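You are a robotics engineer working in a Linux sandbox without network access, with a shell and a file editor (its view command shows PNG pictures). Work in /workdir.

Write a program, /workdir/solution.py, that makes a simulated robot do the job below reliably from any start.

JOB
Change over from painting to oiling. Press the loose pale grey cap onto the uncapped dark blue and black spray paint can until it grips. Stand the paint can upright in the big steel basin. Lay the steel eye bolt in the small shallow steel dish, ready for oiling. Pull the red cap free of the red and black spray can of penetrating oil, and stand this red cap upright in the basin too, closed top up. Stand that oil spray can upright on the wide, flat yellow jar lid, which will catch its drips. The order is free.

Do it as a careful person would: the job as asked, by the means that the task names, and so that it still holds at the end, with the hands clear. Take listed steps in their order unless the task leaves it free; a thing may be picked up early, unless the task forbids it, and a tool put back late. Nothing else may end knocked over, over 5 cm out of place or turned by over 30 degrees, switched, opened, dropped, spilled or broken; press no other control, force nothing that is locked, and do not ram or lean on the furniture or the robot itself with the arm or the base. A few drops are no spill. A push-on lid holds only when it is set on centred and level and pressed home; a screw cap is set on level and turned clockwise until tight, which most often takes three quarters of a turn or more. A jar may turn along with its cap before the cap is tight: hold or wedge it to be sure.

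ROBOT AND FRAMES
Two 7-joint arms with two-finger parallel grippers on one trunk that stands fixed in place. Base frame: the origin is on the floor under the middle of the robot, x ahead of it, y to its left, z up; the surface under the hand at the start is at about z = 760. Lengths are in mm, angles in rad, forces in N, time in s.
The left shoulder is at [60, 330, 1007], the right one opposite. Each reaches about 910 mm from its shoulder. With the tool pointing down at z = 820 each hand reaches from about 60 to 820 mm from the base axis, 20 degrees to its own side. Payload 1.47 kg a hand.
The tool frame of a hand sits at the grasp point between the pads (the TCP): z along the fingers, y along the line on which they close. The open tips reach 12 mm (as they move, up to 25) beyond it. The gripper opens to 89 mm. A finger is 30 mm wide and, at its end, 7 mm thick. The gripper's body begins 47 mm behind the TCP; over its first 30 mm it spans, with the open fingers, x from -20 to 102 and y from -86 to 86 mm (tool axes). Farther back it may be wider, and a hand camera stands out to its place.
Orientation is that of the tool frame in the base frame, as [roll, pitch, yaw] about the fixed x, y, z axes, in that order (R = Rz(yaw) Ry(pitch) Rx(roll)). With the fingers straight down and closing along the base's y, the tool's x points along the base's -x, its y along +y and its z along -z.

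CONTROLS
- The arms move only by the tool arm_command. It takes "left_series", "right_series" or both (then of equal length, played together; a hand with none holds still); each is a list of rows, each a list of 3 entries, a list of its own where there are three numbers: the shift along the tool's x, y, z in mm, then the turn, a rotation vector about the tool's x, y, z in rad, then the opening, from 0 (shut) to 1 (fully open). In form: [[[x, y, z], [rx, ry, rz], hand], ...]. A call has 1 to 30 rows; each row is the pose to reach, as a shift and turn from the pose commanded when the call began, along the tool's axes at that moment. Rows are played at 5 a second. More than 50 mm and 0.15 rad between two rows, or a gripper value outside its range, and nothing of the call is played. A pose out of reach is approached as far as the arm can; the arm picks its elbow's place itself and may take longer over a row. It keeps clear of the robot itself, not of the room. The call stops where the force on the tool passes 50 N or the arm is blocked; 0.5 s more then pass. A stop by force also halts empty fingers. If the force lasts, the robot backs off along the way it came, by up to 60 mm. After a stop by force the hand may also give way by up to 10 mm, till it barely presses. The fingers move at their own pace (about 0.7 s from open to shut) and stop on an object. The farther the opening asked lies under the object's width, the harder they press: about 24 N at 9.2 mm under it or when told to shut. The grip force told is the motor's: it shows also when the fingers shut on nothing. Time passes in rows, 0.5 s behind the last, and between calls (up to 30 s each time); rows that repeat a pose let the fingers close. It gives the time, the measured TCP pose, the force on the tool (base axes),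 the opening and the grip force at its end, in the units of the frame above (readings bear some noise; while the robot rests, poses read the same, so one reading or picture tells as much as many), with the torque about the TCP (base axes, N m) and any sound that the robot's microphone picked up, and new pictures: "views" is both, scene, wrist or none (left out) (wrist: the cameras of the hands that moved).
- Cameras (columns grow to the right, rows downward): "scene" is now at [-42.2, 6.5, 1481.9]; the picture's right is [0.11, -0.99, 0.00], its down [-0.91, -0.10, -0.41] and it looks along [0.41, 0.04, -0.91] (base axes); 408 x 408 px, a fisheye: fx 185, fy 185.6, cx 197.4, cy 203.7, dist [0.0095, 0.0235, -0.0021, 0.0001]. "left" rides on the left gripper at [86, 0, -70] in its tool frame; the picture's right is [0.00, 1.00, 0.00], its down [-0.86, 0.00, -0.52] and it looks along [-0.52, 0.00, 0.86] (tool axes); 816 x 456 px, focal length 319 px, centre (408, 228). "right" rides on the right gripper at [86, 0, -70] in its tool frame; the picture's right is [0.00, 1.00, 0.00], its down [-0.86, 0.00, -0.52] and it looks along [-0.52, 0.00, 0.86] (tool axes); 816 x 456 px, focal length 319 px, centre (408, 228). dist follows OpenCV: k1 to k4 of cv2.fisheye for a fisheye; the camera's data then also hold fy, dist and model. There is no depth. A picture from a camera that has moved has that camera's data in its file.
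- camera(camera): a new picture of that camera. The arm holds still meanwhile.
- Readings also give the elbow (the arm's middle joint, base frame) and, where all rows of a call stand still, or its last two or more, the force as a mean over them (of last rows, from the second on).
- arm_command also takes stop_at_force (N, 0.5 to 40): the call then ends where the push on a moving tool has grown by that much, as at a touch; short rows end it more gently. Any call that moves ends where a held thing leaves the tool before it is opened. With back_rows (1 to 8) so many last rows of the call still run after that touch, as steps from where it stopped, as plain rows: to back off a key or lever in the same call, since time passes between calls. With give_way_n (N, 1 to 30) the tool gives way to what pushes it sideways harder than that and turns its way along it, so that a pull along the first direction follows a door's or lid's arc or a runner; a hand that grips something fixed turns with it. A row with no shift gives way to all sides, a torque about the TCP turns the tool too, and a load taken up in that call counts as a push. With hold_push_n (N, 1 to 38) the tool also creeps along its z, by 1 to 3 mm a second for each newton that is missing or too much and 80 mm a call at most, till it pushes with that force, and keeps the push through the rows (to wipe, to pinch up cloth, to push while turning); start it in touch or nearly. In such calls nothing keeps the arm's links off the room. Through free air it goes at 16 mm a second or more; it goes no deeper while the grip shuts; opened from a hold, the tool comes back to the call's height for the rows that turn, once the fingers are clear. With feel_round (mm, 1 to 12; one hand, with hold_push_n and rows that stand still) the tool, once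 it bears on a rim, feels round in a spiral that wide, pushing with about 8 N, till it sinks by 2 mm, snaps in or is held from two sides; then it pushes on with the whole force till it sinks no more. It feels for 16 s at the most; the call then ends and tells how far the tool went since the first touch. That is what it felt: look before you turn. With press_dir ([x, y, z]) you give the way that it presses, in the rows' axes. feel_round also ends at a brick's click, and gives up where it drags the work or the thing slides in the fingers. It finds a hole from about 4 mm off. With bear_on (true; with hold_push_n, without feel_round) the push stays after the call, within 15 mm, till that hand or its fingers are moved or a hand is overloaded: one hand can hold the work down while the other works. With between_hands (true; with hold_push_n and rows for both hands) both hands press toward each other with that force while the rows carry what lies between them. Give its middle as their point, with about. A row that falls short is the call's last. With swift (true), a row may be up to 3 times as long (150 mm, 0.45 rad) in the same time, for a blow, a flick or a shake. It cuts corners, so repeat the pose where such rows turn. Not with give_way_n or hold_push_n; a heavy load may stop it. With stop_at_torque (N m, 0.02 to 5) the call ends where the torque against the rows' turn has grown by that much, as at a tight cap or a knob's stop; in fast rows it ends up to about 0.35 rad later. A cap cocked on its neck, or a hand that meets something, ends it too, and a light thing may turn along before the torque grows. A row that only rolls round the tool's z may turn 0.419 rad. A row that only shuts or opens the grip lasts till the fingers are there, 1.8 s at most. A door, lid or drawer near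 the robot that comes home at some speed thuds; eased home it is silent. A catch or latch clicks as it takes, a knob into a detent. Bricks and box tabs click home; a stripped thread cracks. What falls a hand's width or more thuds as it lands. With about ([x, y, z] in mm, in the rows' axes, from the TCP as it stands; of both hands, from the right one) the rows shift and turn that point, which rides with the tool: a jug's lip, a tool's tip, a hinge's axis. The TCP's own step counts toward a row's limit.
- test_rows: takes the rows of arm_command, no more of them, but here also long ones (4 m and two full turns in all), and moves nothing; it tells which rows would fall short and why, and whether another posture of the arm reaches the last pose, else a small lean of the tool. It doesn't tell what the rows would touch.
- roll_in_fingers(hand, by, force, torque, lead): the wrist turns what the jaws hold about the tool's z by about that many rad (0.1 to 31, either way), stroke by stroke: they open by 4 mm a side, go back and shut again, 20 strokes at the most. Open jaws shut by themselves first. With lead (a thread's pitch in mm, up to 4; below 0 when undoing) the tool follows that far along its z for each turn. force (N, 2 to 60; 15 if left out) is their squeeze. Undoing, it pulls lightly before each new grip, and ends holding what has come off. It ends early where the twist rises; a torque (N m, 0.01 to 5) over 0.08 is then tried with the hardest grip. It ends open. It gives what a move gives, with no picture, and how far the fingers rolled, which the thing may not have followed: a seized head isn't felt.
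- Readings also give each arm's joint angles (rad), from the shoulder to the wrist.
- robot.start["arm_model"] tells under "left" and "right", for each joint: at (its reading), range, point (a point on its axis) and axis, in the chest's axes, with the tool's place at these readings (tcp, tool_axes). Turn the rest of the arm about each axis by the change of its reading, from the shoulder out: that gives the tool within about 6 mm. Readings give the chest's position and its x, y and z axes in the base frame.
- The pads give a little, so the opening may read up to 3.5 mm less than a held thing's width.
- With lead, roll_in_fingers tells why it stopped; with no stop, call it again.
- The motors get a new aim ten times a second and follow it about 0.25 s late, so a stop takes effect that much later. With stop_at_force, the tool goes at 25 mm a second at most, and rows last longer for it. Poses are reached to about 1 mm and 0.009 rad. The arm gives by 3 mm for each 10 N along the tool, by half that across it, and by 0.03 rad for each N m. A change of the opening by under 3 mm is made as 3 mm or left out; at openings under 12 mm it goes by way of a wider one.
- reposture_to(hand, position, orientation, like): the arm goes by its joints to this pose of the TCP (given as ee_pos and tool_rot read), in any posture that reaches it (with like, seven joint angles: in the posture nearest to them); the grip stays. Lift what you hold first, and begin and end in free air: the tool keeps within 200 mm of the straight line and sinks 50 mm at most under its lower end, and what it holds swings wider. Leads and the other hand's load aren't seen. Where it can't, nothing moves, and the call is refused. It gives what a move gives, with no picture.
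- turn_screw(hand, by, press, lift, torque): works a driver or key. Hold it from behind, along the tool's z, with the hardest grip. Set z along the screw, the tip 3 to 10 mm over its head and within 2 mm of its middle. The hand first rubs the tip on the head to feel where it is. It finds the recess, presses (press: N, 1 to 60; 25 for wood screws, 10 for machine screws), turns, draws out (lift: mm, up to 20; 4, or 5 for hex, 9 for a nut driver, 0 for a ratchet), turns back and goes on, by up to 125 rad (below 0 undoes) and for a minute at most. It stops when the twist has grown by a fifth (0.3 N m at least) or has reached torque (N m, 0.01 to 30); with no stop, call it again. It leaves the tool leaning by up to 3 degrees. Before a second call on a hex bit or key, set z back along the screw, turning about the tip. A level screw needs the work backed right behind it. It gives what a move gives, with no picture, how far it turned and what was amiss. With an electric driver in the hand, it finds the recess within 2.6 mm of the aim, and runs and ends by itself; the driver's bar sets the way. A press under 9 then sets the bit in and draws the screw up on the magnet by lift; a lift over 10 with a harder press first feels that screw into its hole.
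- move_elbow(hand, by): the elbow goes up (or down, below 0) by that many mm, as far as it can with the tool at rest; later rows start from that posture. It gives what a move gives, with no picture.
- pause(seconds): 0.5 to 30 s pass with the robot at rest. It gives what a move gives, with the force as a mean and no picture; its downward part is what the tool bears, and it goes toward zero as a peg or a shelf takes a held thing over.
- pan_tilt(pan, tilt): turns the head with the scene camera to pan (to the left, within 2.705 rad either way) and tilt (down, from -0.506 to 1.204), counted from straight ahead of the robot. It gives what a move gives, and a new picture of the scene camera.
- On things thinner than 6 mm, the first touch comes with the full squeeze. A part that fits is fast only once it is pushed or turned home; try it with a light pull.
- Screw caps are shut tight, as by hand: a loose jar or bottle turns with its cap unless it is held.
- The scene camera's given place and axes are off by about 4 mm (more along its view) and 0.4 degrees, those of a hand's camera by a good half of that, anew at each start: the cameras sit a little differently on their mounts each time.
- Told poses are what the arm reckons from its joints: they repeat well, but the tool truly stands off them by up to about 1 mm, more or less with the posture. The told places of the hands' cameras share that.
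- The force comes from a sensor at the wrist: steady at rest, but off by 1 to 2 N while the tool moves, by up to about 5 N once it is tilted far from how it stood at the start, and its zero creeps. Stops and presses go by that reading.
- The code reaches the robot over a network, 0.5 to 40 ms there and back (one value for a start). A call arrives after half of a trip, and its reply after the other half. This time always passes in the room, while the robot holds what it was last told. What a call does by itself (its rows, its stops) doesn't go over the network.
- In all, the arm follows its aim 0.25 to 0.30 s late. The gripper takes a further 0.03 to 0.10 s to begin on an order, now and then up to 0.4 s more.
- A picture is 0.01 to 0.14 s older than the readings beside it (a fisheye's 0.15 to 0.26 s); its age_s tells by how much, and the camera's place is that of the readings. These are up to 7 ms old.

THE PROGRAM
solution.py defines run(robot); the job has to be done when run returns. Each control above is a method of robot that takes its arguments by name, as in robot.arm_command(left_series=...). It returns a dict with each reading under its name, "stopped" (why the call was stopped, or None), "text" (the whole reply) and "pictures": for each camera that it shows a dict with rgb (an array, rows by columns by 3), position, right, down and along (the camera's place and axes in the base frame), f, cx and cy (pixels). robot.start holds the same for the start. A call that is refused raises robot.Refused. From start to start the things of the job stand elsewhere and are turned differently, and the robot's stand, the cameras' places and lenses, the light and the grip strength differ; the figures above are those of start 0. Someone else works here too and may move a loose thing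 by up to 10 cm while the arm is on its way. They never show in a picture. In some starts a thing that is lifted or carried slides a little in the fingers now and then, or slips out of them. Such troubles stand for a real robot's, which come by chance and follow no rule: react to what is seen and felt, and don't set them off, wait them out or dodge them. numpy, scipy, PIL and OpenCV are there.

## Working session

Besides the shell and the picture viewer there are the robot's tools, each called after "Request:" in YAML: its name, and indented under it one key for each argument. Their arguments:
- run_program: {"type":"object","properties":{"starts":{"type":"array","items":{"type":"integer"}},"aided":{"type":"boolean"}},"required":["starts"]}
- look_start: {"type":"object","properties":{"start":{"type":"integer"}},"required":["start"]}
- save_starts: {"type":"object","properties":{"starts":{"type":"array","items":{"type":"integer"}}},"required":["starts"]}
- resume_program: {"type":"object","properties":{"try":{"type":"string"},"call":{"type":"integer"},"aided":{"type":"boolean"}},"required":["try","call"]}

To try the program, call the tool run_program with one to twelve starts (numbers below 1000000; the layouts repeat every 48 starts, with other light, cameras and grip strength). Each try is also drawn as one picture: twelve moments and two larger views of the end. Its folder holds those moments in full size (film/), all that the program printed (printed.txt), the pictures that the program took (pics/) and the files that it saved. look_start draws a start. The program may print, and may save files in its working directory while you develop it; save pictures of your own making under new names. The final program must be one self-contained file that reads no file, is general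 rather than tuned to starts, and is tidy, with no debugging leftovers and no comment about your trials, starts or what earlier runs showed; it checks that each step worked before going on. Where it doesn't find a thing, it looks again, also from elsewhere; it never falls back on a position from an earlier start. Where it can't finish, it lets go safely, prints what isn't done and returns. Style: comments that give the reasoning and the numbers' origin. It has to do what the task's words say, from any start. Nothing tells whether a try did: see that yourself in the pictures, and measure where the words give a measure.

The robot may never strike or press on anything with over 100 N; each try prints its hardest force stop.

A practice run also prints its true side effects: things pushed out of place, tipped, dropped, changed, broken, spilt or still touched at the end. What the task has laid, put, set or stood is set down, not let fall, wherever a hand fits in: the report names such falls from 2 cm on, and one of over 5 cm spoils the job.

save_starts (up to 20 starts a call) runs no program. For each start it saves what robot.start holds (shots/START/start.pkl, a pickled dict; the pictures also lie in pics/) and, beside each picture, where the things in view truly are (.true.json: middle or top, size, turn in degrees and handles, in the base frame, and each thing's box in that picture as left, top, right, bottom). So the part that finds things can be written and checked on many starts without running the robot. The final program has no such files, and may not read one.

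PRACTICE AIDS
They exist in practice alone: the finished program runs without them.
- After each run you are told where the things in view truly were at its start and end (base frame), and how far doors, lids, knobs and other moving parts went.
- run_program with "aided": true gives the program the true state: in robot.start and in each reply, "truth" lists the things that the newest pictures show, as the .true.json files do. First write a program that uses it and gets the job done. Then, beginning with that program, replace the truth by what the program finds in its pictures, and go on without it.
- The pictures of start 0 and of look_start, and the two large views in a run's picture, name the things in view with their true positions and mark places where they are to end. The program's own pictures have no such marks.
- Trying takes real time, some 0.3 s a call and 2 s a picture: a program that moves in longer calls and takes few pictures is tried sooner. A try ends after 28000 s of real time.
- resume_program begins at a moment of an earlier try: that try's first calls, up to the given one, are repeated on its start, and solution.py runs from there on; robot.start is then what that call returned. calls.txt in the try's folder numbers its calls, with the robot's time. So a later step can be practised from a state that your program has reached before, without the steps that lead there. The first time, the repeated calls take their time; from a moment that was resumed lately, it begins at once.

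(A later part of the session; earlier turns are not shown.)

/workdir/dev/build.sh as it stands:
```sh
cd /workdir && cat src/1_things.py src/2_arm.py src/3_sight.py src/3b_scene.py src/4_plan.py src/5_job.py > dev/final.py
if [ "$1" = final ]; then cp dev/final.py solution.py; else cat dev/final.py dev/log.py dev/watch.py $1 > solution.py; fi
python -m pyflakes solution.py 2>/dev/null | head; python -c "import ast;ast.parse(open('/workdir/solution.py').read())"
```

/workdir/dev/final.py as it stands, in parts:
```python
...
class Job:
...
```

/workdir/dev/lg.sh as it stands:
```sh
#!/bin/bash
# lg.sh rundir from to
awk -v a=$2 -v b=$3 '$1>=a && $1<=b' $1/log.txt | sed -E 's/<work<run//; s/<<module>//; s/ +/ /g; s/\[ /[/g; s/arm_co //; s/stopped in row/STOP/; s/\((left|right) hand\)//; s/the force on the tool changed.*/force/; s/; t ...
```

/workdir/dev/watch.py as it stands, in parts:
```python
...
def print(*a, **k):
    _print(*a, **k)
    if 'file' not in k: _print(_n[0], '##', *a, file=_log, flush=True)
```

Request:
run_program:
  starts: [44,45,46,47,100,101,102,103,104,105,106,107]
  aided: true

```text
start 44: the program ran to its end; ended at 242 s after 151 calls; force stops 0; side effects: none; picture: runs/038_start44/film.png
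truly, at the start (base frame, mm): spray can middle [552.0, 151.0, 849.0], turned 45.0 degrees; steel basin middle [570.0, -230.0, 797.0], turned -90.0 degrees; eye bolt middle [438.0, 235.0, 764.0], turned 27.0 degrees; steel parts dish middle [560.0, 541.0, 781.0], turned -175.0 degrees; penetrating oil can middle [697.0, 140.0, 841.0], turned 166.0 degrees; lid middle [697.0, 140.0, 913.0], turned 166.0 degrees; yellow jar lid middle [680.0, 350.0, 768.0], turned -90.0 degrees; lid middle [500.0, 0.0, 786.0], turned -90.0 degrees
truly, at the end (base frame, mm): spray can middle [537.0, -212.0, 853.0], turned 15.0 degrees; steel basin middle [570.0, -230.0, 797.0], turned -90.0 degrees; eye bolt middle [561.0, 543.0, 778.0], turned 26.0 degrees; steel parts dish middle [560.0, 541.0, 781.0], turned -175.0 degrees; penetrating oil can middle [680.0, 350.0, 857.0], turned -179.0 degrees; lid middle [614.0, -232.0, 788.0], turned 111.0 degrees; yellow jar lid middle [680.0, 350.0, 768.0], turned -90.0 degrees; lid middle [537.0, -212.0, 937.0], turned -120.0 degrees
truly, parts that move: top middle drawer unit drawer slides from 0 (shut) to 455 (open) mm: 0 at the start, 0 to 0 on the way, 0 at the end; green motor shaft turns from 0 (shut) to 360 (open) degrees: -0 at the start, -0 to -0 on the way, -0 at the end; second middle drawer unit drawer slides from 0 (shut) to 455 (open) mm: 0 at the start, 0 to 0 on the way, 0 at the end; blue pliers handle turns from 0 (shut) to 32 (open) degrees: 0 at the start, 0 to 0 on the way, 0 at the end; red pliers handle turns from 0 (shut) to 32 (open) degrees: -0 at the start, -0 to -0 on the way, -0 at the end; top left drawer unit drawer slides from 0 (shut) to 455 (open) mm: 0 at the start, 0 to 0 on the way, 0 at the end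; parts case lid turns from 0 (shut) to 115 (open) degrees: -0 at the start, -0 to -0 on the way, -0 at the end; second left drawer unit drawer slides from 0 (shut) to 455 (open) mm: 0 at the start, 0 to 0 on the way, 0 at the end
Next: pull the red cap off the oil can
Next: stand the oil can on the yellow lid
Next: set the grey cap on the paint can
Next: stand the paint can in the basin
Next: lay the eye bolt in the dish
The job is done.

start 45: the program ran to its end; ended at 225 s after 145 calls; force stops 0; side effects: none; picture: runs/038_start45/film.png
truly, at the start (base frame, mm): spray can middle [673.0, -155.0, 849.0], turned 103.0 degrees; steel basin middle [520.0, -330.0, 797.0], turned -90.0 degrees; eye bolt middle [457.0, 210.0, 764.0], turned -34.0 degrees; steel parts dish middle [489.0, 402.0, 781.0], turned 176.0 degrees; penetrating oil can middle [610.0, 2.0, 841.0], turned 57.0 degrees; lid middle [610.0, 2.0, 913.0], turned 57.0 degrees; yellow jar lid middle [630.0, 250.0, 768.0], turned -90.0 degrees; lid middle [450.0, -100.0, 786.0], turned -90.0 degrees
truly, at the end (base frame, mm): spray can middle [560.0, -320.0, 853.0], turned 85.0 degrees; steel basin middle [520.0, -330.0, 797.0], turned -90.0 degrees; eye bolt middle [492.0, 400.0, 778.0], turned 0.0 degrees; steel parts dish middle [489.0, 402.0, 781.0], turned 176.0 degrees; penetrating oil can middle [630.0, 249.0, 857.0], turned 69.0 degrees; lid middle [483.0, -337.0, 787.0], turned 3.0 degrees; yellow jar lid middle [630.0, 250.0, 768.0], turned -90.0 degrees; lid middle [560.0, -320.0, 937.0], turned -123.0 degrees; parts case latch middle [557.0, 716.0, 810.0], turned to -0.0 degrees (shut 0.0, open 90.0)
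truly, parts that move: parts case latch turns from 0 (shut) to 90 (open) degrees: -0 at the start, -0 to -0 on the way, -0 at the end; top middle drawer unit drawer slides from 0 (shut) to 455 (open) mm: 0 at the start, 0 to 0 on the way, 0 at the end; green motor shaft turns from 0 (shut) to 360 (open) degrees: -0 at the start, -0 to -0 on the way, -0 at the end; second middle drawer unit drawer slides from 0 (shut) to 455 (open) mm: 0 at the start, 0 to 0 on the way, 0 at the end; blue pliers handle turns from 0 (shut) to 32 (open) degrees: 0 at the start, 0 to 0 on the way, 0 at the end; red pliers handle turns from 0 (shut) to 32 (open) degrees: -0 at the start, -0 to -0 on the way, -0 at the end; third middle drawer unit drawer slides from 0 (shut) to 455 (open) mm: 0 at the start, 0 to 0 on the way, 0 at the end; top left drawer unit drawer slides from 0 (shut) to 455 (open) mm: 0 at the start, 0 to 0 on the way, 0 at the end
Next: pull the red cap off the oil can
Next: stand the oil can on the yellow lid
Next: set the grey cap on the paint can
Next: stand the paint can in the basin
Next: lay the eye bolt in the dish
The job is done.

start 46: the program ran to its end; ended at 345 s after 233 calls; force stops 0; side effects: none; picture: runs/038_start46/film.png
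truly, at the start (base frame, mm): spray can middle [535.0, -2.0, 849.0], turned -55.0 degrees; steel basin middle [570.0, -330.0, 797.0], turned -90.0 degrees; eye bolt middle [665.0, 29.0, 764.0], turned -1.0 degrees; steel parts dish middle [530.0, 494.0, 781.0], turned -6.0 degrees; penetrating oil can middle [650.0, 100.0, 841.0], turned -90.0 degrees; lid middle [650.0, 100.0, 913.0], turned -90.0 degrees; yellow jar lid middle [680.0, 250.0, 768.0], turned -90.0 degrees; lid middle [500.0, -100.0, 786.0], turned -90.0 degrees
truly, at the end (base frame, mm): spray can middle [532.0, -329.0, 853.0], turned -86.0 degrees; steel basin middle [570.0, -330.0, 797.0], turned -90.0 degrees; eye bolt middle [533.0, 494.0, 778.0], turned 15.0 degrees; steel parts dish middle [530.0, 494.0, 781.0], turned -6.0 degrees; penetrating oil can middle [681.0, 250.0, 857.0], turned -90.0 degrees; lid middle [613.0, -332.0, 787.0], turned -173.0 degrees; yellow jar lid middle [680.0, 250.0, 768.0], turned -90.0 degrees; lid middle [532.0, -329.0, 937.0], turned -125.0 degrees; parts case latch middle [607.0, 716.0, 810.0], turned to -0.0 degrees (shut 0.0, open 90.0)
truly, parts that move: parts case latch turns from 0 (shut) to 90 (open) degrees: -0 at the start, -0 to -0 on the way, -0 at the end; top middle drawer unit drawer slides from 0 (shut) to 455 (open) mm: 0 at the start, 0 to 0 on the way, 0 at the end; second middle drawer unit drawer slides from 0 (shut) to 455 (open) mm: 0 at the start, 0 to 0 on the way, 0 at the end; blue pliers handle turns from 0 (shut) to 32 (open) degrees: 0 at the start, 0 to 0 on the way, 0 at the end; red pliers handle turns from 0 (shut) to 32 (open) degrees: -0 at the start, -0 to -0 on the way, -0 at the end; third middle drawer unit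 drawer slides from 0 (shut) to 455 (open) mm: 0 at the start, 0 to 0 on the way, 0 at the end; top left drawer unit drawer slides from 0 (shut) to 455 (open) mm: 0 at the start, 0 to 0 on the way, 0 at the end; parts case lid turns from 0 (shut) to 115 (open) degrees: -0 at the start, -0 to -0 on the way, -0 at the end
Next: pull the red cap off the oil can
Next: stand the oil can on the yellow lid
  the oil can slipped from the fingers
Next: stand the oil can on the yellow lid
Next: set the grey cap on the paint can
Next: stand the paint can in the basin
  the capped paint can slipped from the fingers
Next: press the grey cap home
Next: stand the paint can in the basin
  the capped paint can slipped from the fingers
Next: press the grey cap home
Next: stand the paint can in the basin
Next: lay the eye bolt in the dish
The job is done.

start 47: the program ran to its end; ended at 241 s after 153 calls; force stops 0; side effects: none; picture: runs/038_start47/film.png
truly, at the start (base frame, mm): spray can middle [612.0, 3.0, 849.0], turned -108.0 degrees; steel basin middle [570.0, -280.0, 797.0], turned -90.0 degrees; eye bolt middle [504.0, 192.0, 764.0], turned 110.0 degrees; steel parts dish middle [504.0, 428.0, 781.0], turned 70.0 degrees; penetrating oil can middle [715.0, 38.0, 841.0], turned -5.0 degrees; lid middle [715.0, 38.0, 913.0], turned -5.0 degrees; yellow jar lid middle [680.0, 300.0, 768.0], turned -90.0 degrees; lid middle [500.0, -50.0, 786.0], turned -90.0 degrees
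truly, at the end (base frame, mm): spray can middle [531.0, -266.0, 853.0], turned -121.0 degrees; steel basin middle [570.0, -280.0, 797.0], turned -90.0 degrees; eye bolt middle [506.0, 428.0, 778.0], turned -176.0 degrees; steel parts dish middle [504.0, 428.0, 781.0], turned 70.0 degrees; penetrating oil can middle [682.0, 300.0, 857.0], turned 6.0 degrees; lid middle [610.0, -268.0, 787.0], turned -44.0 degrees; yellow jar lid middle [680.0, 300.0, 768.0], turned -90.0 degrees; lid middle [531.0, -266.0, 937.0], turned -89.0 degrees
truly, parts that move: top middle drawer unit drawer slides from 0 (shut) to 455 (open) mm: 0 at the start, 0 to 0 on the way, 0 at the end; green motor shaft turns from 0 (shut) to 360 (open) degrees: -0 at the start, -0 to -0 on the way, -0 at the end; second middle drawer unit drawer slides from 0 (shut) to 455 (open) mm: 0 at the start, 0 to 0 on the way, 0 at the end; blue pliers handle turns from 0 (shut) to 32 (open) degrees: 0 at the start, 0 to 0 on the way, 0 at the end; red pliers handle turns from 0 (shut) to 32 (open) degrees: -0 at the start, -0 to -0 on the way, -0 at the end; third middle drawer unit drawer slides from 0 (shut) to 455 (open) mm: 0 at the start, 0 to 0 on the way, 0 at the end; top left drawer unit drawer slides from 0 (shut) to 455 (open) mm: 0 at the start, 0 to 0 on the way, 0 at the end; parts case lid turns from 0 (shut) to 115 (open) degrees: -0 at the start, -0 to -0 on the way, -0 at the end
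Next: pull the red cap off the oil can
Next: stand the oil can on the yellow lid
Next: set the grey cap on the paint can
Next: stand the paint can in the basin
Next: lay the eye bolt in the dish
The job is done.

start 100: the program ran to its end; ended at 451 s after 315 calls; force stops 0; side effects: none; picture: runs/038_start100/film.png
truly, at the start (base frame, mm): spray can middle [827.0, 92.0, 849.0], turned -1.0 degrees; steel basin middle [570.0, -280.0, 797.0], turned -90.0 degrees; eye bolt middle [484.0, 205.0, 764.0], turned -96.0 degrees; steel parts dish middle [539.0, 508.0, 781.0], turned 15.0 degrees; penetrating oil can middle [688.0, 8.0, 841.0], turned -144.0 degrees; lid middle [688.0, 8.0, 913.0], turned -144.0 degrees; yellow jar lid middle [680.0, 300.0, 768.0], turned -90.0 degrees; lid middle [500.0, -50.0, 786.0], turned -90.0 degrees
truly, at the end (base frame, mm): spray can middle [539.0, -261.0, 853.0], turned 4.0 degrees; steel basin middle [570.0, -280.0, 797.0], turned -90.0 degrees; eye bolt middle [542.0, 510.0, 778.0], turned 15.0 degrees; steel parts dish middle [539.0, 508.0, 781.0], turned 15.0 degrees; penetrating oil can middle [682.0, 301.0, 857.0], turned -115.0 degrees; lid middle [614.0, -281.0, 787.0], turned 121.0 degrees; yellow jar lid middle [680.0, 300.0, 768.0], turned -90.0 degrees; lid middle [539.0, -261.0, 937.0], turned -106.0 degrees
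truly, parts that move: top middle drawer unit drawer slides from 0 (shut) to 455 (open) mm: 0 at the start, 0 to 0 on the way, 0 at the end; green motor shaft turns from 0 (shut) to 360 (open) degrees: -0 at the start, -0 to -0 on the way, -0 at the end; second middle drawer unit drawer slides from 0 (shut) to 455 (open) mm: 0 at the start, 0 to 0 on the way, 0 at the end; blue pliers handle turns from 0 (shut) to 32 (open) degrees: 0 at the start, 0 to 0 on the way, 0 at the end; red pliers handle turns from 0 (shut) to 32 (open) degrees: -0 at the start, -0 to -0 on the way, -0 at the end; third middle drawer unit drawer slides from 0 (shut) to 455 (open) mm: 0 at the start, 0 to 0 on the way, 0 at the end; top left drawer unit drawer slides from 0 (shut) to 455 (open) mm: 0 at the start, 0 to 0 on the way, 0 at the end; parts case latch turns from 0 (shut) to 90 (open) degrees: -0 at the start, -0 to -0 on the way, -0 at the end
Next: pull the red cap off the oil can
Next: stand the oil can on the yellow lid
Next: set the grey cap on the paint can
  the left arm fell short of its aim
Next: set the grey cap on the paint can
  the left arm fell short of its aim
Next: set the grey cap on the paint can
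  the left arm fell short of its aim
Next: set the grey cap on the paint can
  the left arm fell short of its aim
Next: set the grey cap on the paint can
  the left arm fell short of its aim
Next: set the grey cap on the paint can
Next: press the grey cap home
Next: stand the paint can in the basin
Next: lay the eye bolt in the dish
  the eye bolt slipped from the fingers
Next: lay the eye bolt in the dish
The job is done.

start 101: the program ran to its end; ended at 228 s after 150 calls; force stops 0; side effects: none; picture: runs/038_start101/film.png
truly, at the start (base frame, mm): spray can middle [665.0, -98.0, 849.0], turned 149.0 degrees; steel basin middle [570.0, -280.0, 797.0], turned -90.0 degrees; eye bolt middle [517.0, 184.0, 764.0], turned 175.0 degrees; steel parts dish middle [481.0, 375.0, 781.0], turned 133.0 degrees; penetrating oil can middle [679.0, 64.0, 841.0], turned -112.0 degrees; lid middle [679.0, 64.0, 913.0], turned -112.0 degrees; yellow jar lid middle [680.0, 300.0, 768.0], turned -90.0 degrees; lid middle [500.0, -50.0, 786.0], turned -90.0 degrees; grease tin middle [560.0, -980.0, 776.0], turned -90.0 degrees
truly, at the end (base frame, mm): spray can middle [532.0, -261.0, 853.0], turned 149.0 degrees; steel basin middle [570.0, -280.0, 797.0], turned -90.0 degrees; eye bolt middle [481.0, 375.0, 778.0], turned -180.0 degrees; steel parts dish middle [481.0, 375.0, 781.0], turned 133.0 degrees; penetrating oil can middle [679.0, 302.0, 857.0], turned -87.0 degrees; lid middle [614.0, -281.0, 787.0], turned 164.0 degrees; yellow jar lid middle [680.0, 300.0, 768.0], turned -90.0 degrees; lid middle [532.0, -261.0, 937.0], turned -90.0 degrees
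truly, parts that move: top middle drawer unit drawer slides from 0 (shut) to 455 (open) mm: 0 at the start, 0 to 0 on the way, 0 at the end; green motor shaft turns from 0 (shut) to 360 (open) degrees: -0 at the start, -0 to -0 on the way, -0 at the end; second middle drawer unit drawer slides from 0 (shut) to 455 (open) mm: 0 at the start, 0 to 0 on the way, 0 at the end; blue pliers handle turns from 0 (shut) to 32 (open) degrees: 0 at the start, 0 to 0 on the way, 0 at the end; red pliers handle turns from 0 (shut) to 32 (open) degrees: -0 at the start, -0 to -0 on the way, -0 at the end; third middle drawer unit drawer slides from 0 (shut) to 455 (open) mm: 0 at the start, 0 to 0 on the way, 0 at the end; parts case latch turns from 0 (shut) to 90 (open) degrees: -0 at the start, -0 to -0 on the way, -0 at the end; top left drawer unit drawer slides from 0 (shut) to 455 (open) mm: 0 at the start, 0 to 0 on the way, 0 at the end
Next: pull the red cap off the oil can
Next: stand the oil can on the yellow lid
Next: set the grey cap on the paint can
Next: stand the paint can in the basin
Next: lay the eye bolt in the dish
The job is done.

start 102: the program ran to its end; ended at 327 s after 214 calls; force stops 0; side effects: none; picture: runs/038_start102/film.png
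truly, at the start (base frame, mm): spray can middle [674.0, 20.0, 849.0], turned 105.0 degrees; steel basin middle [620.0, -280.0, 797.0], turned -90.0 degrees; eye bolt middle [534.0, 214.0, 764.0], turned -6.0 degrees; steel parts dish middle [548.0, 357.0, 781.0], turned 57.0 degrees; penetrating oil can middle [749.0, 119.0, 841.0], turned 74.0 degrees; lid middle [749.0, 119.0, 913.0], turned 74.0 degrees; yellow jar lid middle [730.0, 300.0, 768.0], turned -90.0 degrees; lid middle [550.0, -50.0, 786.0], turned -90.0 degrees
truly, at the end (base frame, mm): spray can middle [646.0, -252.0, 853.0], turned 91.0 degrees; steel basin middle [620.0, -280.0, 797.0], turned -90.0 degrees; eye bolt middle [547.0, 358.0, 778.0], turned 0.0 degrees; steel parts dish middle [548.0, 357.0, 781.0], turned 57.0 degrees; penetrating oil can middle [732.0, 300.0, 857.0], turned 95.0 degrees; lid middle [580.0, -293.0, 787.0], turned 7.0 degrees; yellow jar lid middle [730.0, 300.0, 768.0], turned -90.0 degrees; lid middle [646.0, -252.0, 937.0], turned -111.0 degrees
truly, parts that move: top middle drawer unit drawer slides from 0 (shut) to 455 (open) mm: 0 at the start, 0 to 0 on the way, 0 at the end; green motor shaft turns from 0 (shut) to 360 (open) degrees: -0 at the start, -0 to -0 on the way, -0 at the end; second middle drawer unit drawer slides from 0 (shut) to 455 (open) mm: 0 at the start, 0 to 0 on the way, 0 at the end; blue pliers handle turns from 0 (shut) to 32 (open) degrees: 0 at the start, 0 to 0 on the way, 0 at the end; red pliers handle turns from 0 (shut) to 32 (open) degrees: -0 at the start, -0 to -0 on the way, -0 at the end; third middle drawer unit drawer slides from 0 (shut) to 455 (open) mm: 0 at the start, 0 to 0 on the way, 0 at the end; parts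 case latch turns from 0 (shut) to 90 (open) degrees: -0 at the start, -0 to -0 on the way, -0 at the end; top left drawer unit drawer slides from 0 (shut) to 455 (open) mm: 0 at the start, 0 to 0 on the way, 0 at the end
Next: pull the red cap off the oil can
  the capped oil can slipped from the fingers
Next: pull the red cap off the oil can
Next: pull the red cap off the oil can
Next: stand the oil can on the yellow lid
Next: set the grey cap on the paint can
  the grey cap slipped from the fingers
Next: set the grey cap on the paint can
Next: stand the paint can in the basin
Next: lay the eye bolt in the dish
The job is done.

start 103: the program ran to its end; ended at 227 s after 150 calls; force stops 0; side effects: none; picture: runs/038_start103/film.png
truly, at the start (base frame, mm): spray can middle [789.0, -145.0, 849.0], turned -100.0 degrees; steel basin middle [620.0, -330.0, 797.0], turned -90.0 degrees; eye bolt middle [513.0, 119.0, 764.0], turned 101.0 degrees; steel parts dish middle [519.0, 352.0, 781.0], turned -113.0 degrees; penetrating oil can middle [750.0, 57.0, 841.0], turned 30.0 degrees; lid middle [750.0, 57.0, 913.0], turned 30.0 degrees; yellow jar lid middle [730.0, 250.0, 768.0], turned -90.0 degrees; lid middle [550.0, -100.0, 786.0], turned -90.0 degrees
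truly, at the end (base frame, mm): spray can middle [580.0, -329.0, 853.0], turned -118.0 degrees; steel basin middle [620.0, -330.0, 797.0], turned -90.0 degrees; eye bolt middle [520.0, 351.0, 778.0], turned -180.0 degrees; steel parts dish middle [519.0, 352.0, 781.0], turned -113.0 degrees; penetrating oil can middle [730.0, 249.0, 857.0], turned 30.0 degrees; lid middle [663.0, -327.0, 787.0], turned -9.0 degrees; yellow jar lid middle [730.0, 250.0, 768.0], turned -90.0 degrees; lid middle [580.0, -329.0, 937.0], turned -123.0 degrees
truly, parts that move: top middle drawer unit drawer slides from 0 (shut) to 455 (open) mm: 0 at the start, 0 to 0 on the way, 0 at the end; green motor shaft turns from 0 (shut) to 360 (open) degrees: -0 at the start, -0 to -0 on the way, -0 at the end; second middle drawer unit drawer slides from 0 (shut) to 455 (open) mm: 0 at the start, 0 to 0 on the way, 0 at the end; blue pliers handle turns from 0 (shut) to 32 (open) degrees: 0 at the start, 0 to 0 on the way, 0 at the end; red pliers handle turns from 0 (shut) to 32 (open) degrees: -0 at the start, -0 to -0 on the way, -0 at the end; parts case latch turns from 0 (shut) to 90 (open) degrees: -0 at the start, -0 to -0 on the way, -0 at the end; top left drawer unit drawer slides from 0 (shut) to 455 (open) mm: 0 at the start, 0 to 0 on the way, 0 at the end
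Next: pull the red cap off the oil can
Next: stand the oil can on the yellow lid
Next: set the grey cap on the paint can
Next: stand the paint can in the basin
Next: lay the eye bolt in the dish
The job is done.

start 104: the program ran to its end; ended at 262 s after 174 calls; force stops 0; side effects: none; picture: runs/038_start104/film.png
truly, at the start (base frame, mm): spray can middle [708.0, -111.0, 849.0], turned 12.0 degrees; steel basin middle [570.0, -280.0, 797.0], turned -90.0 degrees; eye bolt middle [611.0, 39.0, 764.0], turned 179.0 degrees; steel parts dish middle [551.0, 542.0, 781.0], turned 95.0 degrees; penetrating oil can middle [755.0, 124.0, 841.0], turned 7.0 degrees; lid middle [755.0, 124.0, 913.0], turned 7.0 degrees; yellow jar lid middle [680.0, 300.0, 768.0], turned -90.0 degrees; lid middle [500.0, -50.0, 786.0], turned -90.0 degrees
truly, at the end (base frame, mm): spray can middle [606.0, -265.0, 853.0], turned 13.0 degrees; steel basin middle [570.0, -280.0, 797.0], turned -90.0 degrees; eye bolt middle [552.0, 541.0, 778.0], turned -165.0 degrees; steel parts dish middle [551.0, 542.0, 781.0], turned 95.0 degrees; penetrating oil can middle [683.0, 300.0, 857.0], turned 22.0 degrees; lid middle [531.0, -291.0, 787.0], turned -63.0 degrees; yellow jar lid middle [680.0, 300.0, 768.0], turned -90.0 degrees; lid middle [606.0, -265.0, 937.0], turned -89.0 degrees
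truly, parts that move: top middle drawer unit drawer slides from 0 (shut) to 455 (open) mm: 0 at the start, 0 to 0 on the way, 0 at the end; second middle drawer unit drawer slides from 0 (shut) to 455 (open) mm: 0 at the start, 0 to 0 on the way, 0 at the end; blue pliers handle turns from 0 (shut) to 32 (open) degrees: 0 at the start, 0 to 0 on the way, 0 at the end; red pliers handle turns from 0 (shut) to 32 (open) degrees: -0 at the start, -0 to -0 on the way, -0 at the end; third middle drawer unit drawer slides from 0 (shut) to 455 (open) mm: 0 at the start, 0 to 0 on the way, 0 at the end; parts case latch turns from 0 (shut) to 90 (open) degrees: -0 at the start, -0 to -0 on the way, -0 at the end; top left drawer unit drawer slides from 0 (shut) to 455 (open) mm: 0 at the start, 0 to 0 on the way, 0 at the end; parts case lid turns from 0 (shut) to 115 (open) degrees: -0 at the start, -0 to -0 on the way, -0 at the end
Next: pull the red cap off the oil can
Next: pull the red cap off the oil can
Next: stand the oil can on the yellow lid
Next: set the grey cap on the paint can
Next: stand the paint can in the basin
Next: lay the eye bolt in the dish
The job is done.

start 105: the program ran to its end; ended at 228 s after 147 calls; force stops 0; side effects: none; picture: runs/038_start105/film.png
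truly, at the start (base frame, mm): spray can middle [623.0, -112.0, 849.0], turned -2.0 degrees; steel basin middle [570.0, -330.0, 797.0], turned -90.0 degrees; eye bolt middle [587.0, 11.0, 764.0], turned 122.0 degrees; steel parts dish middle [500.0, 195.0, 781.0], turned 166.0 degrees; penetrating oil can middle [737.0, 5.0, 841.0], turned 178.0 degrees; lid middle [737.0, 5.0, 913.0], turned 178.0 degrees; yellow jar lid middle [680.0, 250.0, 768.0], turned -90.0 degrees; lid middle [500.0, -100.0, 786.0], turned -90.0 degrees
truly, at the end (base frame, mm): spray can middle [530.0, -317.0, 853.0], turned -13.0 degrees; steel basin middle [570.0, -330.0, 797.0], turned -90.0 degrees; eye bolt middle [501.0, 195.0, 778.0], turned 165.0 degrees; steel parts dish middle [500.0, 195.0, 781.0], turned 166.0 degrees; penetrating oil can middle [682.0, 249.0, 857.0], turned -167.0 degrees; lid middle [611.0, -340.0, 787.0], turned 89.0 degrees; yellow jar lid middle [680.0, 250.0, 768.0], turned -90.0 degrees; lid middle [530.0, -317.0, 937.0], turned -102.0 degrees; parts case latch middle [607.0, 716.0, 810.0], turned to -0.0 degrees (shut 0.0, open 90.0)
truly, parts that move: parts case latch turns from 0 (shut) to 90 (open) degrees: -0 at the start, -0 to -0 on the way, -0 at the end; top middle drawer unit drawer slides from 0 (shut) to 455 (open) mm: 0 at the start, 0 to 0 on the way, 0 at the end; green motor shaft turns from 0 (shut) to 360 (open) degrees: -0 at the start, -0 to -0 on the way, -0 at the end; blue pliers handle turns from 0 (shut) to 32 (open) degrees: 0 at the start, 0 to 0 on the way, 0 at the end; red pliers handle turns from 0 (shut) to 32 (open) degrees: -0 at the start, -0 to -0 on the way, -0 at the end; second middle drawer unit drawer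 slides from 0 (shut) to 455 (open) mm: 0 at the start, 0 to 0 on the way, 0 at the end; third middle drawer unit drawer slides from 0 (shut) to 455 (open) mm: 0 at the start, 0 to 0 on the way, 0 at the end
Next: pull the red cap off the oil can
Next: stand the oil can on the yellow lid
Next: set the grey cap on the paint can
Next: stand the paint can in the basin
Next: lay the eye bolt in the dish
The job is done.

start 106: the program ran to its end; ended at 227 s after 147 calls; force stops 0; side effects: none; picture: runs/038_start106/film.png
truly, at the start (base frame, mm): spray can middle [682.0, -40.0, 849.0], turned 82.0 degrees; steel basin middle [570.0, -280.0, 797.0], turned -90.0 degrees; eye bolt middle [413.0, 339.0, 764.0], turned 79.0 degrees; steel parts dish middle [573.0, 466.0, 781.0], turned -171.0 degrees; penetrating oil can middle [700.0, 114.0, 841.0], turned -99.0 degrees; lid middle [700.0, 114.0, 913.0], turned -99.0 degrees; yellow jar lid middle [680.0, 300.0, 768.0], turned -90.0 degrees; lid middle [500.0, -50.0, 786.0], turned -90.0 degrees
truly, at the end (base frame, mm): spray can middle [535.0, -262.0, 853.0], turned 66.0 degrees; steel basin middle [570.0, -280.0, 797.0], turned -90.0 degrees; eye bolt middle [575.0, 467.0, 778.0], turned 15.0 degrees; steel parts dish middle [573.0, 466.0, 781.0], turned -171.0 degrees; penetrating oil can middle [681.0, 301.0, 857.0], turned -84.0 degrees; lid middle [616.0, -282.0, 789.0], turned -174.0 degrees; yellow jar lid middle [680.0, 300.0, 768.0], turned -90.0 degrees; lid middle [535.0, -262.0, 937.0], turned -106.0 degrees
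truly, parts that move: top middle drawer unit drawer slides from 0 (shut) to 455 (open) mm: 0 at the start, 0 to 0 on the way, 0 at the end; green motor shaft turns from 0 (shut) to 360 (open) degrees: -0 at the start, -0 to -0 on the way, -0 at the end; second middle drawer unit drawer slides from 0 (shut) to 455 (open) mm: 0 at the start, 0 to 0 on the way, 0 at the end; blue pliers handle turns from 0 (shut) to 32 (open) degrees: 0 at the start, 0 to 0 on the way, 0 at the end; red pliers handle turns from 0 (shut) to 32 (open) degrees: -0 at the start, -0 to -0 on the way, -0 at the end; third middle drawer unit drawer slides from 0 (shut) to 455 (open) mm: 0 at the start, 0 to 0 on the way, 0 at the end; parts case latch turns from 0 (shut) to 90 (open) degrees: -0 at the start, -0 to -0 on the way, -0 at the end; top left drawer unit drawer slides from 0 (shut) to 455 (open) mm: 0 at the start, 0 to 0 on the way, 0 at the end
Next: pull the red cap off the oil can
Next: stand the oil can on the yellow lid
Next: set the grey cap on the paint can
Next: stand the paint can in the basin
Next: lay the eye bolt in the dish
The job is done.

start 107: the program ran to its end; ended at 307 s after 198 calls; force stops 0; side effects: none; picture: runs/038_start107/film.png
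truly, at the start (base frame, mm): spray can middle [766.0, -59.0, 849.0], turned 96.0 degrees; steel basin middle [620.0, -230.0, 797.0], turned -90.0 degrees; eye bolt middle [590.0, 253.0, 764.0], turned 21.0 degrees; steel parts dish middle [500.0, 583.0, 781.0], turned -99.0 degrees; penetrating oil can middle [732.0, 103.0, 841.0], turned 15.0 degrees; lid middle [732.0, 103.0, 913.0], turned 15.0 degrees; yellow jar lid middle [730.0, 350.0, 768.0], turned -90.0 degrees; lid middle [550.0, 0.0, 786.0], turned -90.0 degrees
truly, at the end (base frame, mm): spray can middle [581.0, -241.0, 853.0], turned 96.0 degrees; steel basin middle [620.0, -230.0, 797.0], turned -90.0 degrees; eye bolt middle [500.0, 586.0, 778.0], turned 30.0 degrees; steel parts dish middle [500.0, 583.0, 781.0], turned -99.0 degrees; penetrating oil can middle [731.0, 351.0, 857.0], turned 30.0 degrees; lid middle [662.0, -220.0, 787.0], turned -22.0 degrees; yellow jar lid middle [730.0, 350.0, 768.0], turned -90.0 degrees; lid middle [581.0, -241.0, 937.0], turned -94.0 degrees
truly, parts that move: top middle drawer unit drawer slides from 0 (shut) to 455 (open) mm: 0 at the start, 0 to 0 on the way, 0 at the end; green motor shaft turns from 0 (shut) to 360 (open) degrees: -0 at the start, -0 to -0 on the way, -0 at the end; second middle drawer unit drawer slides from 0 (shut) to 455 (open) mm: 0 at the start, 0 to 0 on the way, 0 at the end; blue pliers handle turns from 0 (shut) to 32 (open) degrees: 0 at the start, 0 to 0 on the way, 0 at the end; red pliers handle turns from 0 (shut) to 32 (open) degrees: -0 at the start, -0 to -0 on the way, -0 at the end; third middle drawer unit drawer slides from 0 (shut) to 455 (open) mm: 0 at the start, 0 to 0 on the way, 0 at the end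; parts case latch turns from 0 (shut) to 90 (open) degrees: -0 at the start, -0 to -0 on the way, -0 at the end; top left drawer unit drawer slides from 0 (shut) to 455 (open) mm: 0 at the start, 0 to 0 on the way, 0 at the end
Next: pull the red cap off the oil can
Next: stand the oil can on the yellow lid
Next: set the grey cap on the paint can
Next: stand the paint can in the basin
Next: lay the eye bolt in the dish
  the eye bolt slipped from the fingers
Next: lay the eye bolt in the dish
  the fingers missed the eye bolt
Next: lay the eye bolt in the dish
The job is done.
```

```bash
cd /workdir; grep -n "##" runs/038_start100/log.txt | head -6; n=$(grep "fell short" runs/038_start100/log.txt | head -1 | cut -d' ' -f1); dev/lg.sh runs/038_start100 $((n-12)) $((n+6)) 190 | grep -v " camera "; for s in 44 46 100 101 103 106 107; do awk '/stand the oil can/{exit} /LOAD/{l=$0} END{print l}' runs/038_start$s/log.txt | sed -E 's/.*ERR//' | cut -c1-120; done
```

```text
24:12 ## Next: pull the red cap off the oil can
64:43 ## Next: stand the oil can on the yellow lid
95:66 ## Next: set the grey cap on the paint can
118:83 ##   the left arm fell short of its aim
132:93 ## Next: set the grey cap on the paint can
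154:109 ##   the left arm fell short of its aim
71 t126.5 l 1 move<approach<grip<take [474.8 -23.3 837.5] [-0. 40. -45.] F [0. 0.2 0.2] gap 88.9 0.0 - 
72 V022 cpu0.1 grey =0.56/1.0 | ERR grey cap:1 
73 t127.3 l 1 move<approach<grip<take [476.8 -26.2 830.7] [-0. 40. -45.] F [0. 0.2 0.2] gap 88.9 0.0 - 
74 t130.1 l 11 feel<approach<grip<take [501.3 -50. 791.4] [-0. 40. -45.] F [0. 0.1 -0.3] gap 88.9 0.1 - 
75 V023 cpu0.1 grey =0.64/0.8 | ERR grey cap:1 
76 t131.4 l 1 set_opening<grip<take<cap_paint_can [501.4 -50.1 791.5] [-0. 40. -45.] F [0.1 0.2 0.1] gap 65.9 26.3 - 
77 t132.3 l 2 move<take<cap_paint_can<attempt [500.7 -49.8 819.1] [-0. 40. -45.] F [-0.2 0.2 -0.3] gap 65.9 26.4 grey cap 
78 t136.2 l 16 move<carry<bring<cap_paint_can [664.6 52.1 825.3] [-0. 40. -26.] F [0.2 0.2 -0.4] gap 65.9 25.6 grey cap 
79 V024 cpu0.1 paint=0.41/0.3 | ERR paint can:3 LOAD [-1. -0.3 0. ] tilt 0.1 
80 t141.3 l 22 move<carry<bring<cap_paint_can [729.3 92.6 997.7] [-0. 40. -18.] F [0. 0.1 -0.3] gap 65.9 25.6 grey cap 
81 t142.0 l 3 move<carry<bring<cap_paint_can [730.1 93.4 996.4] [-0. 40. -18.] F [0. -0.1 -0.7] gap 65.9 25.6 grey cap 
82 t142.8 l 3 move<carry<bring<cap_paint_can [730.2 95.8 997.3] [-0. 40. -18.] F [-0.1 0.4 -0.2] gap 65.9 25.6 grey cap 
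83 t143.5 l 2 move<carry<bring<cap_paint_can [731.5 95.9 996.9] [-0. 40. -18.] F [0.1 0.2 -0.1] gap 65.9 26.5 grey cap 
83 ## the left arm fell short of its aim
84 t148.6 l 22 move<carry<bring<set_down [611.4 52.5 819.3] [0. 40. -26.] F [0. 0.3 -0.2] gap 65.9 26.3 grey cap 
85 t150.4 l 6 move<carry<bring<set_down [551.5 29.9 819.4] [0. 40. -30.] F [0.1 0.1 -0.1] gap 65.9 26.3 grey cap 
86 V025 cpu0.1 | ERR LOAD [-0.3 -0.7 0.5] tilt 0.3 
87 t151.4 l 1 move<lower<set_down<<lambda> [551.7 29.9 819.4] [0. 40. -30.] F [0.1 0.2 -0.2] gap 65.9 26.3 grey cap 
88 t152.8 l 4 feel<lower<set_down<<lambda> [551.2 29.6 801.1] [0. 40. -30.] F [0. 0.4 0.1] gap 65.9 25.8 grey cap 
89 t154.8 l 11 feel<lower<set_down<<lambda> [551.3 30. 791. ] [0. 40. -30.] F [0.2 0.2 0.5] gap 65.9 25.1 grey cap STOP 8 : force
 LOAD [-0.4 -1.4 -0.7] tilt 0.2 
 LOAD [-0.5 -1.8 -0.1] tilt 0.1 
 LOAD [-0.7  0.6 -1.3] tilt 0.3 
 LOAD [ 0.3 -0.5 -0.1] tilt 0.3 
 LOAD [ 0.1 -1.3 -0.4] tilt 0.2 
 LOAD [-1.5 -2.  -0.7] tilt 0.0 
 LOAD [-1.3 -0.2 -0.2] tilt 0.2 
```

```bash
cd /workdir; dev/lg.sh runs/038_start100 93 275 150 | grep -E "cap_paint|##|press" | grep -vE "approach|camera|take" | head -50; cat > dev/scenC.py <<'EOF'
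def run(robot):
    j = Job.__new__(Job); R = dict(robot.start); print({k: v for k, v in R.items() if 'left' in k and k != 'pictures'})
    print(R['text'][:1500])
EOF
sh dev/build.sh dev/scenC.py
```

```text
93 ## Next: set the grey cap on the paint can
105 t172.0 l 18 move<carry<bring<cap_paint_can [679.8 140.2 878.9] [-0. 40. -30.] F [0.1 -0.2 -0.4] gap 65.9 26.0 grey cap 
107 t175.5 l 17 move<carry<bring<cap_paint_can [733.6 133.5 994.7] [-0. 40. -30.] F [0.2 0. -0.1] gap 65.9 25.7 grey cap 
108 t176.3 l 2 move<carry<bring<cap_paint_can [735.7 132.8 994.8] [-0. 40. -30.] F [0.2 0.1 -0.4] gap 65.9 25.8 grey cap 
109 t177.1 l 2 move<carry<bring<cap_paint_can [736.8 133.8 994.4] [0. 40. -30.] F [0. 0.6 -0.4] gap 65.9 25.8 grey cap 
109 ## the left arm fell short of its aim
121 ## Next: set the grey cap on the paint can
133 t208.1 l 22 move<carry<bring<cap_paint_can [712.4 80.5 953.1] [-0. 39. -7.] F [0.5 0.4 -0.4] gap 65.5 25.4 grey cap 
134 t209.2 l 4 move<carry<bring<cap_paint_can [723.3 84.2 977.5] [1. 40. -5.] F [0. 0.2 -0.2] gap 65.5 26.0 grey cap 
135 t210.0 l 2 move<carry<bring<cap_paint_can [723.2 84.6 978.5] [1. 40. -6.] F [0.2 0.3 -0.1] gap 65.5 25.8 grey cap 
136 t210.7 l 2 move<carry<bring<cap_paint_can [722.9 85.5 978.8] [1. 40. -6.] F [0. 0. -0.1] gap 65.5 25.9 grey cap 
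136 ## the left arm fell short of its aim
147 ## Next: set the grey cap on the paint can
159 t240.0 l 20 move<carry<bring<cap_paint_can [683.2 147.2 883.5] [-0. 39. -40.] F [-0.1 -0.1 -0.1] gap 65.5 26.5 grey cap 
161 t241.9 l 16 move<carry<bring<cap_paint_can [708.3 146.4 923.1] [-0. 39. -41.] F [0.1 0.1 -0.4] gap 65.5 26.2 grey cap 
162 t242.7 l 6 move<carry<bring<cap_paint_can [708.3 146.4 924.2] [-0. 39. -41.] F [0. 0.1 -0.2] gap 65.5 26.4 grey cap 
163 t243.4 l 6 move<carry<bring<cap_paint_can [708.4 146.3 924.2] [-0. 39. -41.] F [0. 0.3 -0.4] gap 65.5 26.0 grey cap 
163 ## the left arm fell short of its aim
172 ## Next: set the grey cap on the paint can
184 t270.8 l 22 move<carry<bring<cap_paint_can [707.9 65.6 943.8] [-0. 40. 4.] F [-0.1 0.1 -0.6] gap 65.1 25.8 grey cap 
185 t271.6 l 5 move<carry<bring<cap_paint_can [708.8 65.3 947.6] [0. 40. 4.] F [0.1 0.1 -0.6] gap 65.1 25.9 grey cap 
186 t272.3 l 4 move<carry<bring<cap_paint_can [710. 66.1 948.4] [-0. 40. 4.] F [0. 0.1 -0.5] gap 65.1 25.8 grey cap 
187 t273.1 l 4 move<carry<bring<cap_paint_can [709.7 67.1 949.5] [-0. 40. 4.] F [0. 0.1 -0.4] gap 65.1 25.5 grey cap 
187 ## the left arm fell short of its aim
196 ## Next: set the grey cap on the paint can
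208 t301.1 l 22 move<carry<bring<cap_paint_can [722.7 115.5 968.7] [0. 50. -52.] F [0.3 -0.1 -0.4] gap 64.7 25.9 grey cap 
209 t301.8 l 1 move<carry<bring<cap_paint_can [727.5 118.5 980.3] [0. 50. -52.] F [0.2 -0.1 -0.4] gap 64.7 26.1 grey cap 
211 t304.2 l 8 move<carry<bring<cap_paint_can [794.9 152. 998.8] [0. 50. -60.] F [0.2 -0.1 0. ] gap 64.7 25.9 grey cap 
213 t305.8 l 4 move<cap_paint_can<attempt<perform [829.5 91.9 998.2] [0. 49. -60.] F [0.2 0.2 0.1] gap 64.7 26.8 grey cap 
215 t306.7 l 1 move<lower<cap_paint_can<attempt [829.1 91.4 997.7] [0. 50. -60.] F [0.2 -0.2 -0.4] gap 64.7 25.8 grey cap 
216 t307.5 l 1 move<lower<cap_paint_can<attempt [829. 92.9 998.6] [-0. 50. -60.] F [0.2 -0.1 -0.4] gap 64.7 25.8 grey cap 
217 t310.0 l 10 feel<lower<cap_paint_can<attempt [829.6 93. 948.9] [-0. 50. -60.] F [0.2 -0.1 -0.1] gap 64.7 26.4 grey cap 
218 t312.0 l 11 feel<lower<cap_paint_can<attempt [829.2 93.2 939.4] [-0. 50. -60.] F [-0.3 -0.1 0.4] gap 64.7 25.9 grey cap STOP 7 : force
219 t315.1 l 22 feel<cap_paint_can<attempt<perform [829.6 93.3 939.3] [-0. 50. -60.] F [-0.5 -0.6 1.6] gap 64.7 25.7 grey cap STOP 13 : force
220 t316.1 l 1 set_opening<release<cap_paint_can<attempt [829.4 93.7 938.5] [0. 50. -60.] F [0.1 0. -0.2] gap 88.9 0.1 - 
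221 t318.0 l 3 move<release<cap_paint_can<attempt [792.7 155.8 998.5] [0. 50. -60.] F [0.1 0. 0.1] gap 88.9 0.1 - 
222 ## Next: press the grey cap home
231 t329.4 l 3 move<press_cap_home<attempt<perform [790.7 153.9 999.7] [-0. 50. -60.] F [-0.1 0. 0. ] gap 88.9 0.0 - 
232 t330.7 l 1 set_opening<press_cap_home<attempt<perform [790.7 154. 999.8] [-0. 50. -60.] F [-0.2 0. 0. ] gap 25.0 0.0 - 
233 t332.4 l 2 move<press_cap_home<attempt<perform [821.2 101.8 1002.2] [0. 50. -60.] F [0.2 0.2 -0.2] gap 25.0 0.2 - 
234 t333.9 l 1 move<press_cap_home<attempt<perform [822.2 99.1 1000.8] [0. 50. -60.] F [-0.1 0.1 -0.1] gap 25.0 0.1 - 
235 t334.7 l 1 move<press_cap_home<attempt<perform [821.8 100.1 1000.8] [-0. 50. -60.] F [0.1 0. -0.2] gap 25.0 0.1 - 
236 t338.2 l 20 feel<press_cap_home<attempt<perform [822.1 100.8 986.5] [0. 51. -60.] F [-1.1 0.1 2.4] gap 25.0 1.2 - ['heard: snap'] STOP 15 : force
237 t339.2 l 2 move<press_cap_home<attempt<perform [821.3 99.2 1034.7] [-0. 49. -59.] F [0.1 0.1 -0.3] gap 25.0 0.1 - 
237 ## Next: stand the paint can in the basin
263 ## Next: lay the eye bolt in the dish
```

Request:
resume_program:
  try: "038_start100"
  call: 81

```text
start 100: the program ran to its end; ended at 142 s after 0 calls; force stops 0; side effects: spray paint/cap is still touched; picture: runs/039_start100/film.png
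truly, at the start (base frame, mm): spray can middle [827.0, 92.0, 849.0], turned -1.0 degrees; steel basin middle [570.0, -280.0, 797.0], turned -90.0 degrees; eye bolt middle [484.0, 205.0, 764.0], turned -96.0 degrees; steel parts dish middle [539.0, 508.0, 781.0], turned 15.0 degrees; penetrating oil can middle [688.0, 8.0, 841.0], turned -144.0 degrees; lid middle [688.0, 8.0, 913.0], turned -144.0 degrees; yellow jar lid middle [680.0, 300.0, 768.0], turned -90.0 degrees; lid middle [500.0, -50.0, 786.0], turned -90.0 degrees
truly, at the end (base frame, mm): spray can middle [827.0, 92.0, 849.0], turned -1.0 degrees; steel basin middle [570.0, -280.0, 797.0], turned -90.0 degrees; eye bolt middle [484.0, 205.0, 764.0], turned -96.0 degrees; steel parts dish middle [539.0, 508.0, 781.0], turned 15.0 degrees; penetrating oil can middle [682.0, 301.0, 857.0], turned -115.0 degrees; lid middle [614.0, -281.0, 787.0], turned 121.0 degrees; yellow jar lid middle [680.0, 300.0, 768.0], turned -90.0 degrees; lid middle [729.0, 93.0, 991.0], turned -64.0 degrees; brown rag middle [867.0, -51.0, 774.0], its own corners [[800.0, 43.0, 761.0], [796.0, -108.0, 761.0], [914.0, -102.0, 761.0], [947.0, -35.0, 761.0]], 45% lying open; terminal block middle [1032.0, 110.0, 821.0], turned 154.0 degrees; green motor shaft middle [1043.0, 42.0, 794.0], turned to -0.0 degrees (shut 0.0, open 360.0); green fan motor middle [1043.0, 42.0, 790.0], turned -90.0 degrees; top middle drawer unit drawer middle [650.0, -22.0, 627.0], slid to 0.0 (shut 0.0, open 455.0); wired capacitor middle [1102.0, 99.0, 821.0], turned 161.0 degrees; yellow screwdriver middle [1011.0, -179.0, 770.0], turned 4.0 degrees; big spanner middle [946.0, -203.0, 766.0], turned -177.0 degrees
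truly, parts that move: top middle drawer unit drawer slides from 0 (shut) to 455 (open) mm: 0 at the start, 0 to 0 on the way, 0 at the end; green motor shaft turns from 0 (shut) to 360 (open) degrees: -0 at the start, -0 to -0 on the way, -0 at the end; second middle drawer unit drawer slides from 0 (shut) to 455 (open) mm: 0 at the start, 0 to 0 on the way, 0 at the end; blue pliers handle turns from 0 (shut) to 32 (open) degrees: 0 at the start, 0 to 0 on the way, 0 at the end; red pliers handle turns from 0 (shut) to 32 (open) degrees: -0 at the start, -0 to -0 on the way, -0 at the end
{'left_ee_pos': [730.1, 93.6, 996.4], 'left_tool_rot': [3.138, -0.698, -0.321], 'left_contact_force': [0.0, -0.1, -0.7], 'left_ft_torque': [-0.02, -0.03, -0.02], 'left_finger_gap': 65.9, 'left_grip_force': 26.0, 'left_joint angles': [0.141, 1.131, 1.248, 0.511, 1.843, -1.14, -2.801], 'left_elbow': [322.1, 242.0, 1117.0], 'left hand out of reach, approached as far as the arm can': 'row 1 (row 1: the arm is stretched; short by 7.0 mm and 0.017 rad)', "left joints allow a turn about the tool's z of": [0.349, -5.934]}
time_s: 142.0
left_ee_pos: [730.1, 93.6, 996.4]
left_tool_rot: [3.138, -0.698, -0.321]
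left_contact_force: [0.0, -0.1, -0.7]
left_ft_torque: [-0.02, -0.03, -0.02]
left_finger_gap: 65.9
left_grip_force: 26.0
left_joint angles: [0.141, 1.131, 1.248, 0.511, 1.843, -1.14, -2.801]
left_elbow: [322.1, 242.0, 1117.0]
left hand out of reach, approached as far as the arm can: row 1 (row 1: the arm is stretched; short by 7.0 mm and 0.017 rad)
right_ee_pos: [420.2, -519.8, 1139.9]
right_tool_rot: [3.142, -0.527, -0.003]
right_contact_force: [0.1, 0.2, 0.2]
right_ft_torque: [-0.03, 0.04, -0.02]
right_finger_gap: 88.9
right_grip_force: 0.1
right_joint angles: [-0.621, -0.576, -0.01, 2.244, 0.34, 1.059, -0.733]
right_elbow: [-34.1, -262.9, 1281.2]
left joints allow a turn about the tool's z of: [0.349, -5.934]
chest position: [-0.1, 0.1, 1007.1]
chest axes: [[1.0, 0.0, 0.0], [0.0, 1.0, 0.0], [0.0, 0.0, 1.0]]
head pan, tilt: [0.161, 0.698]
```

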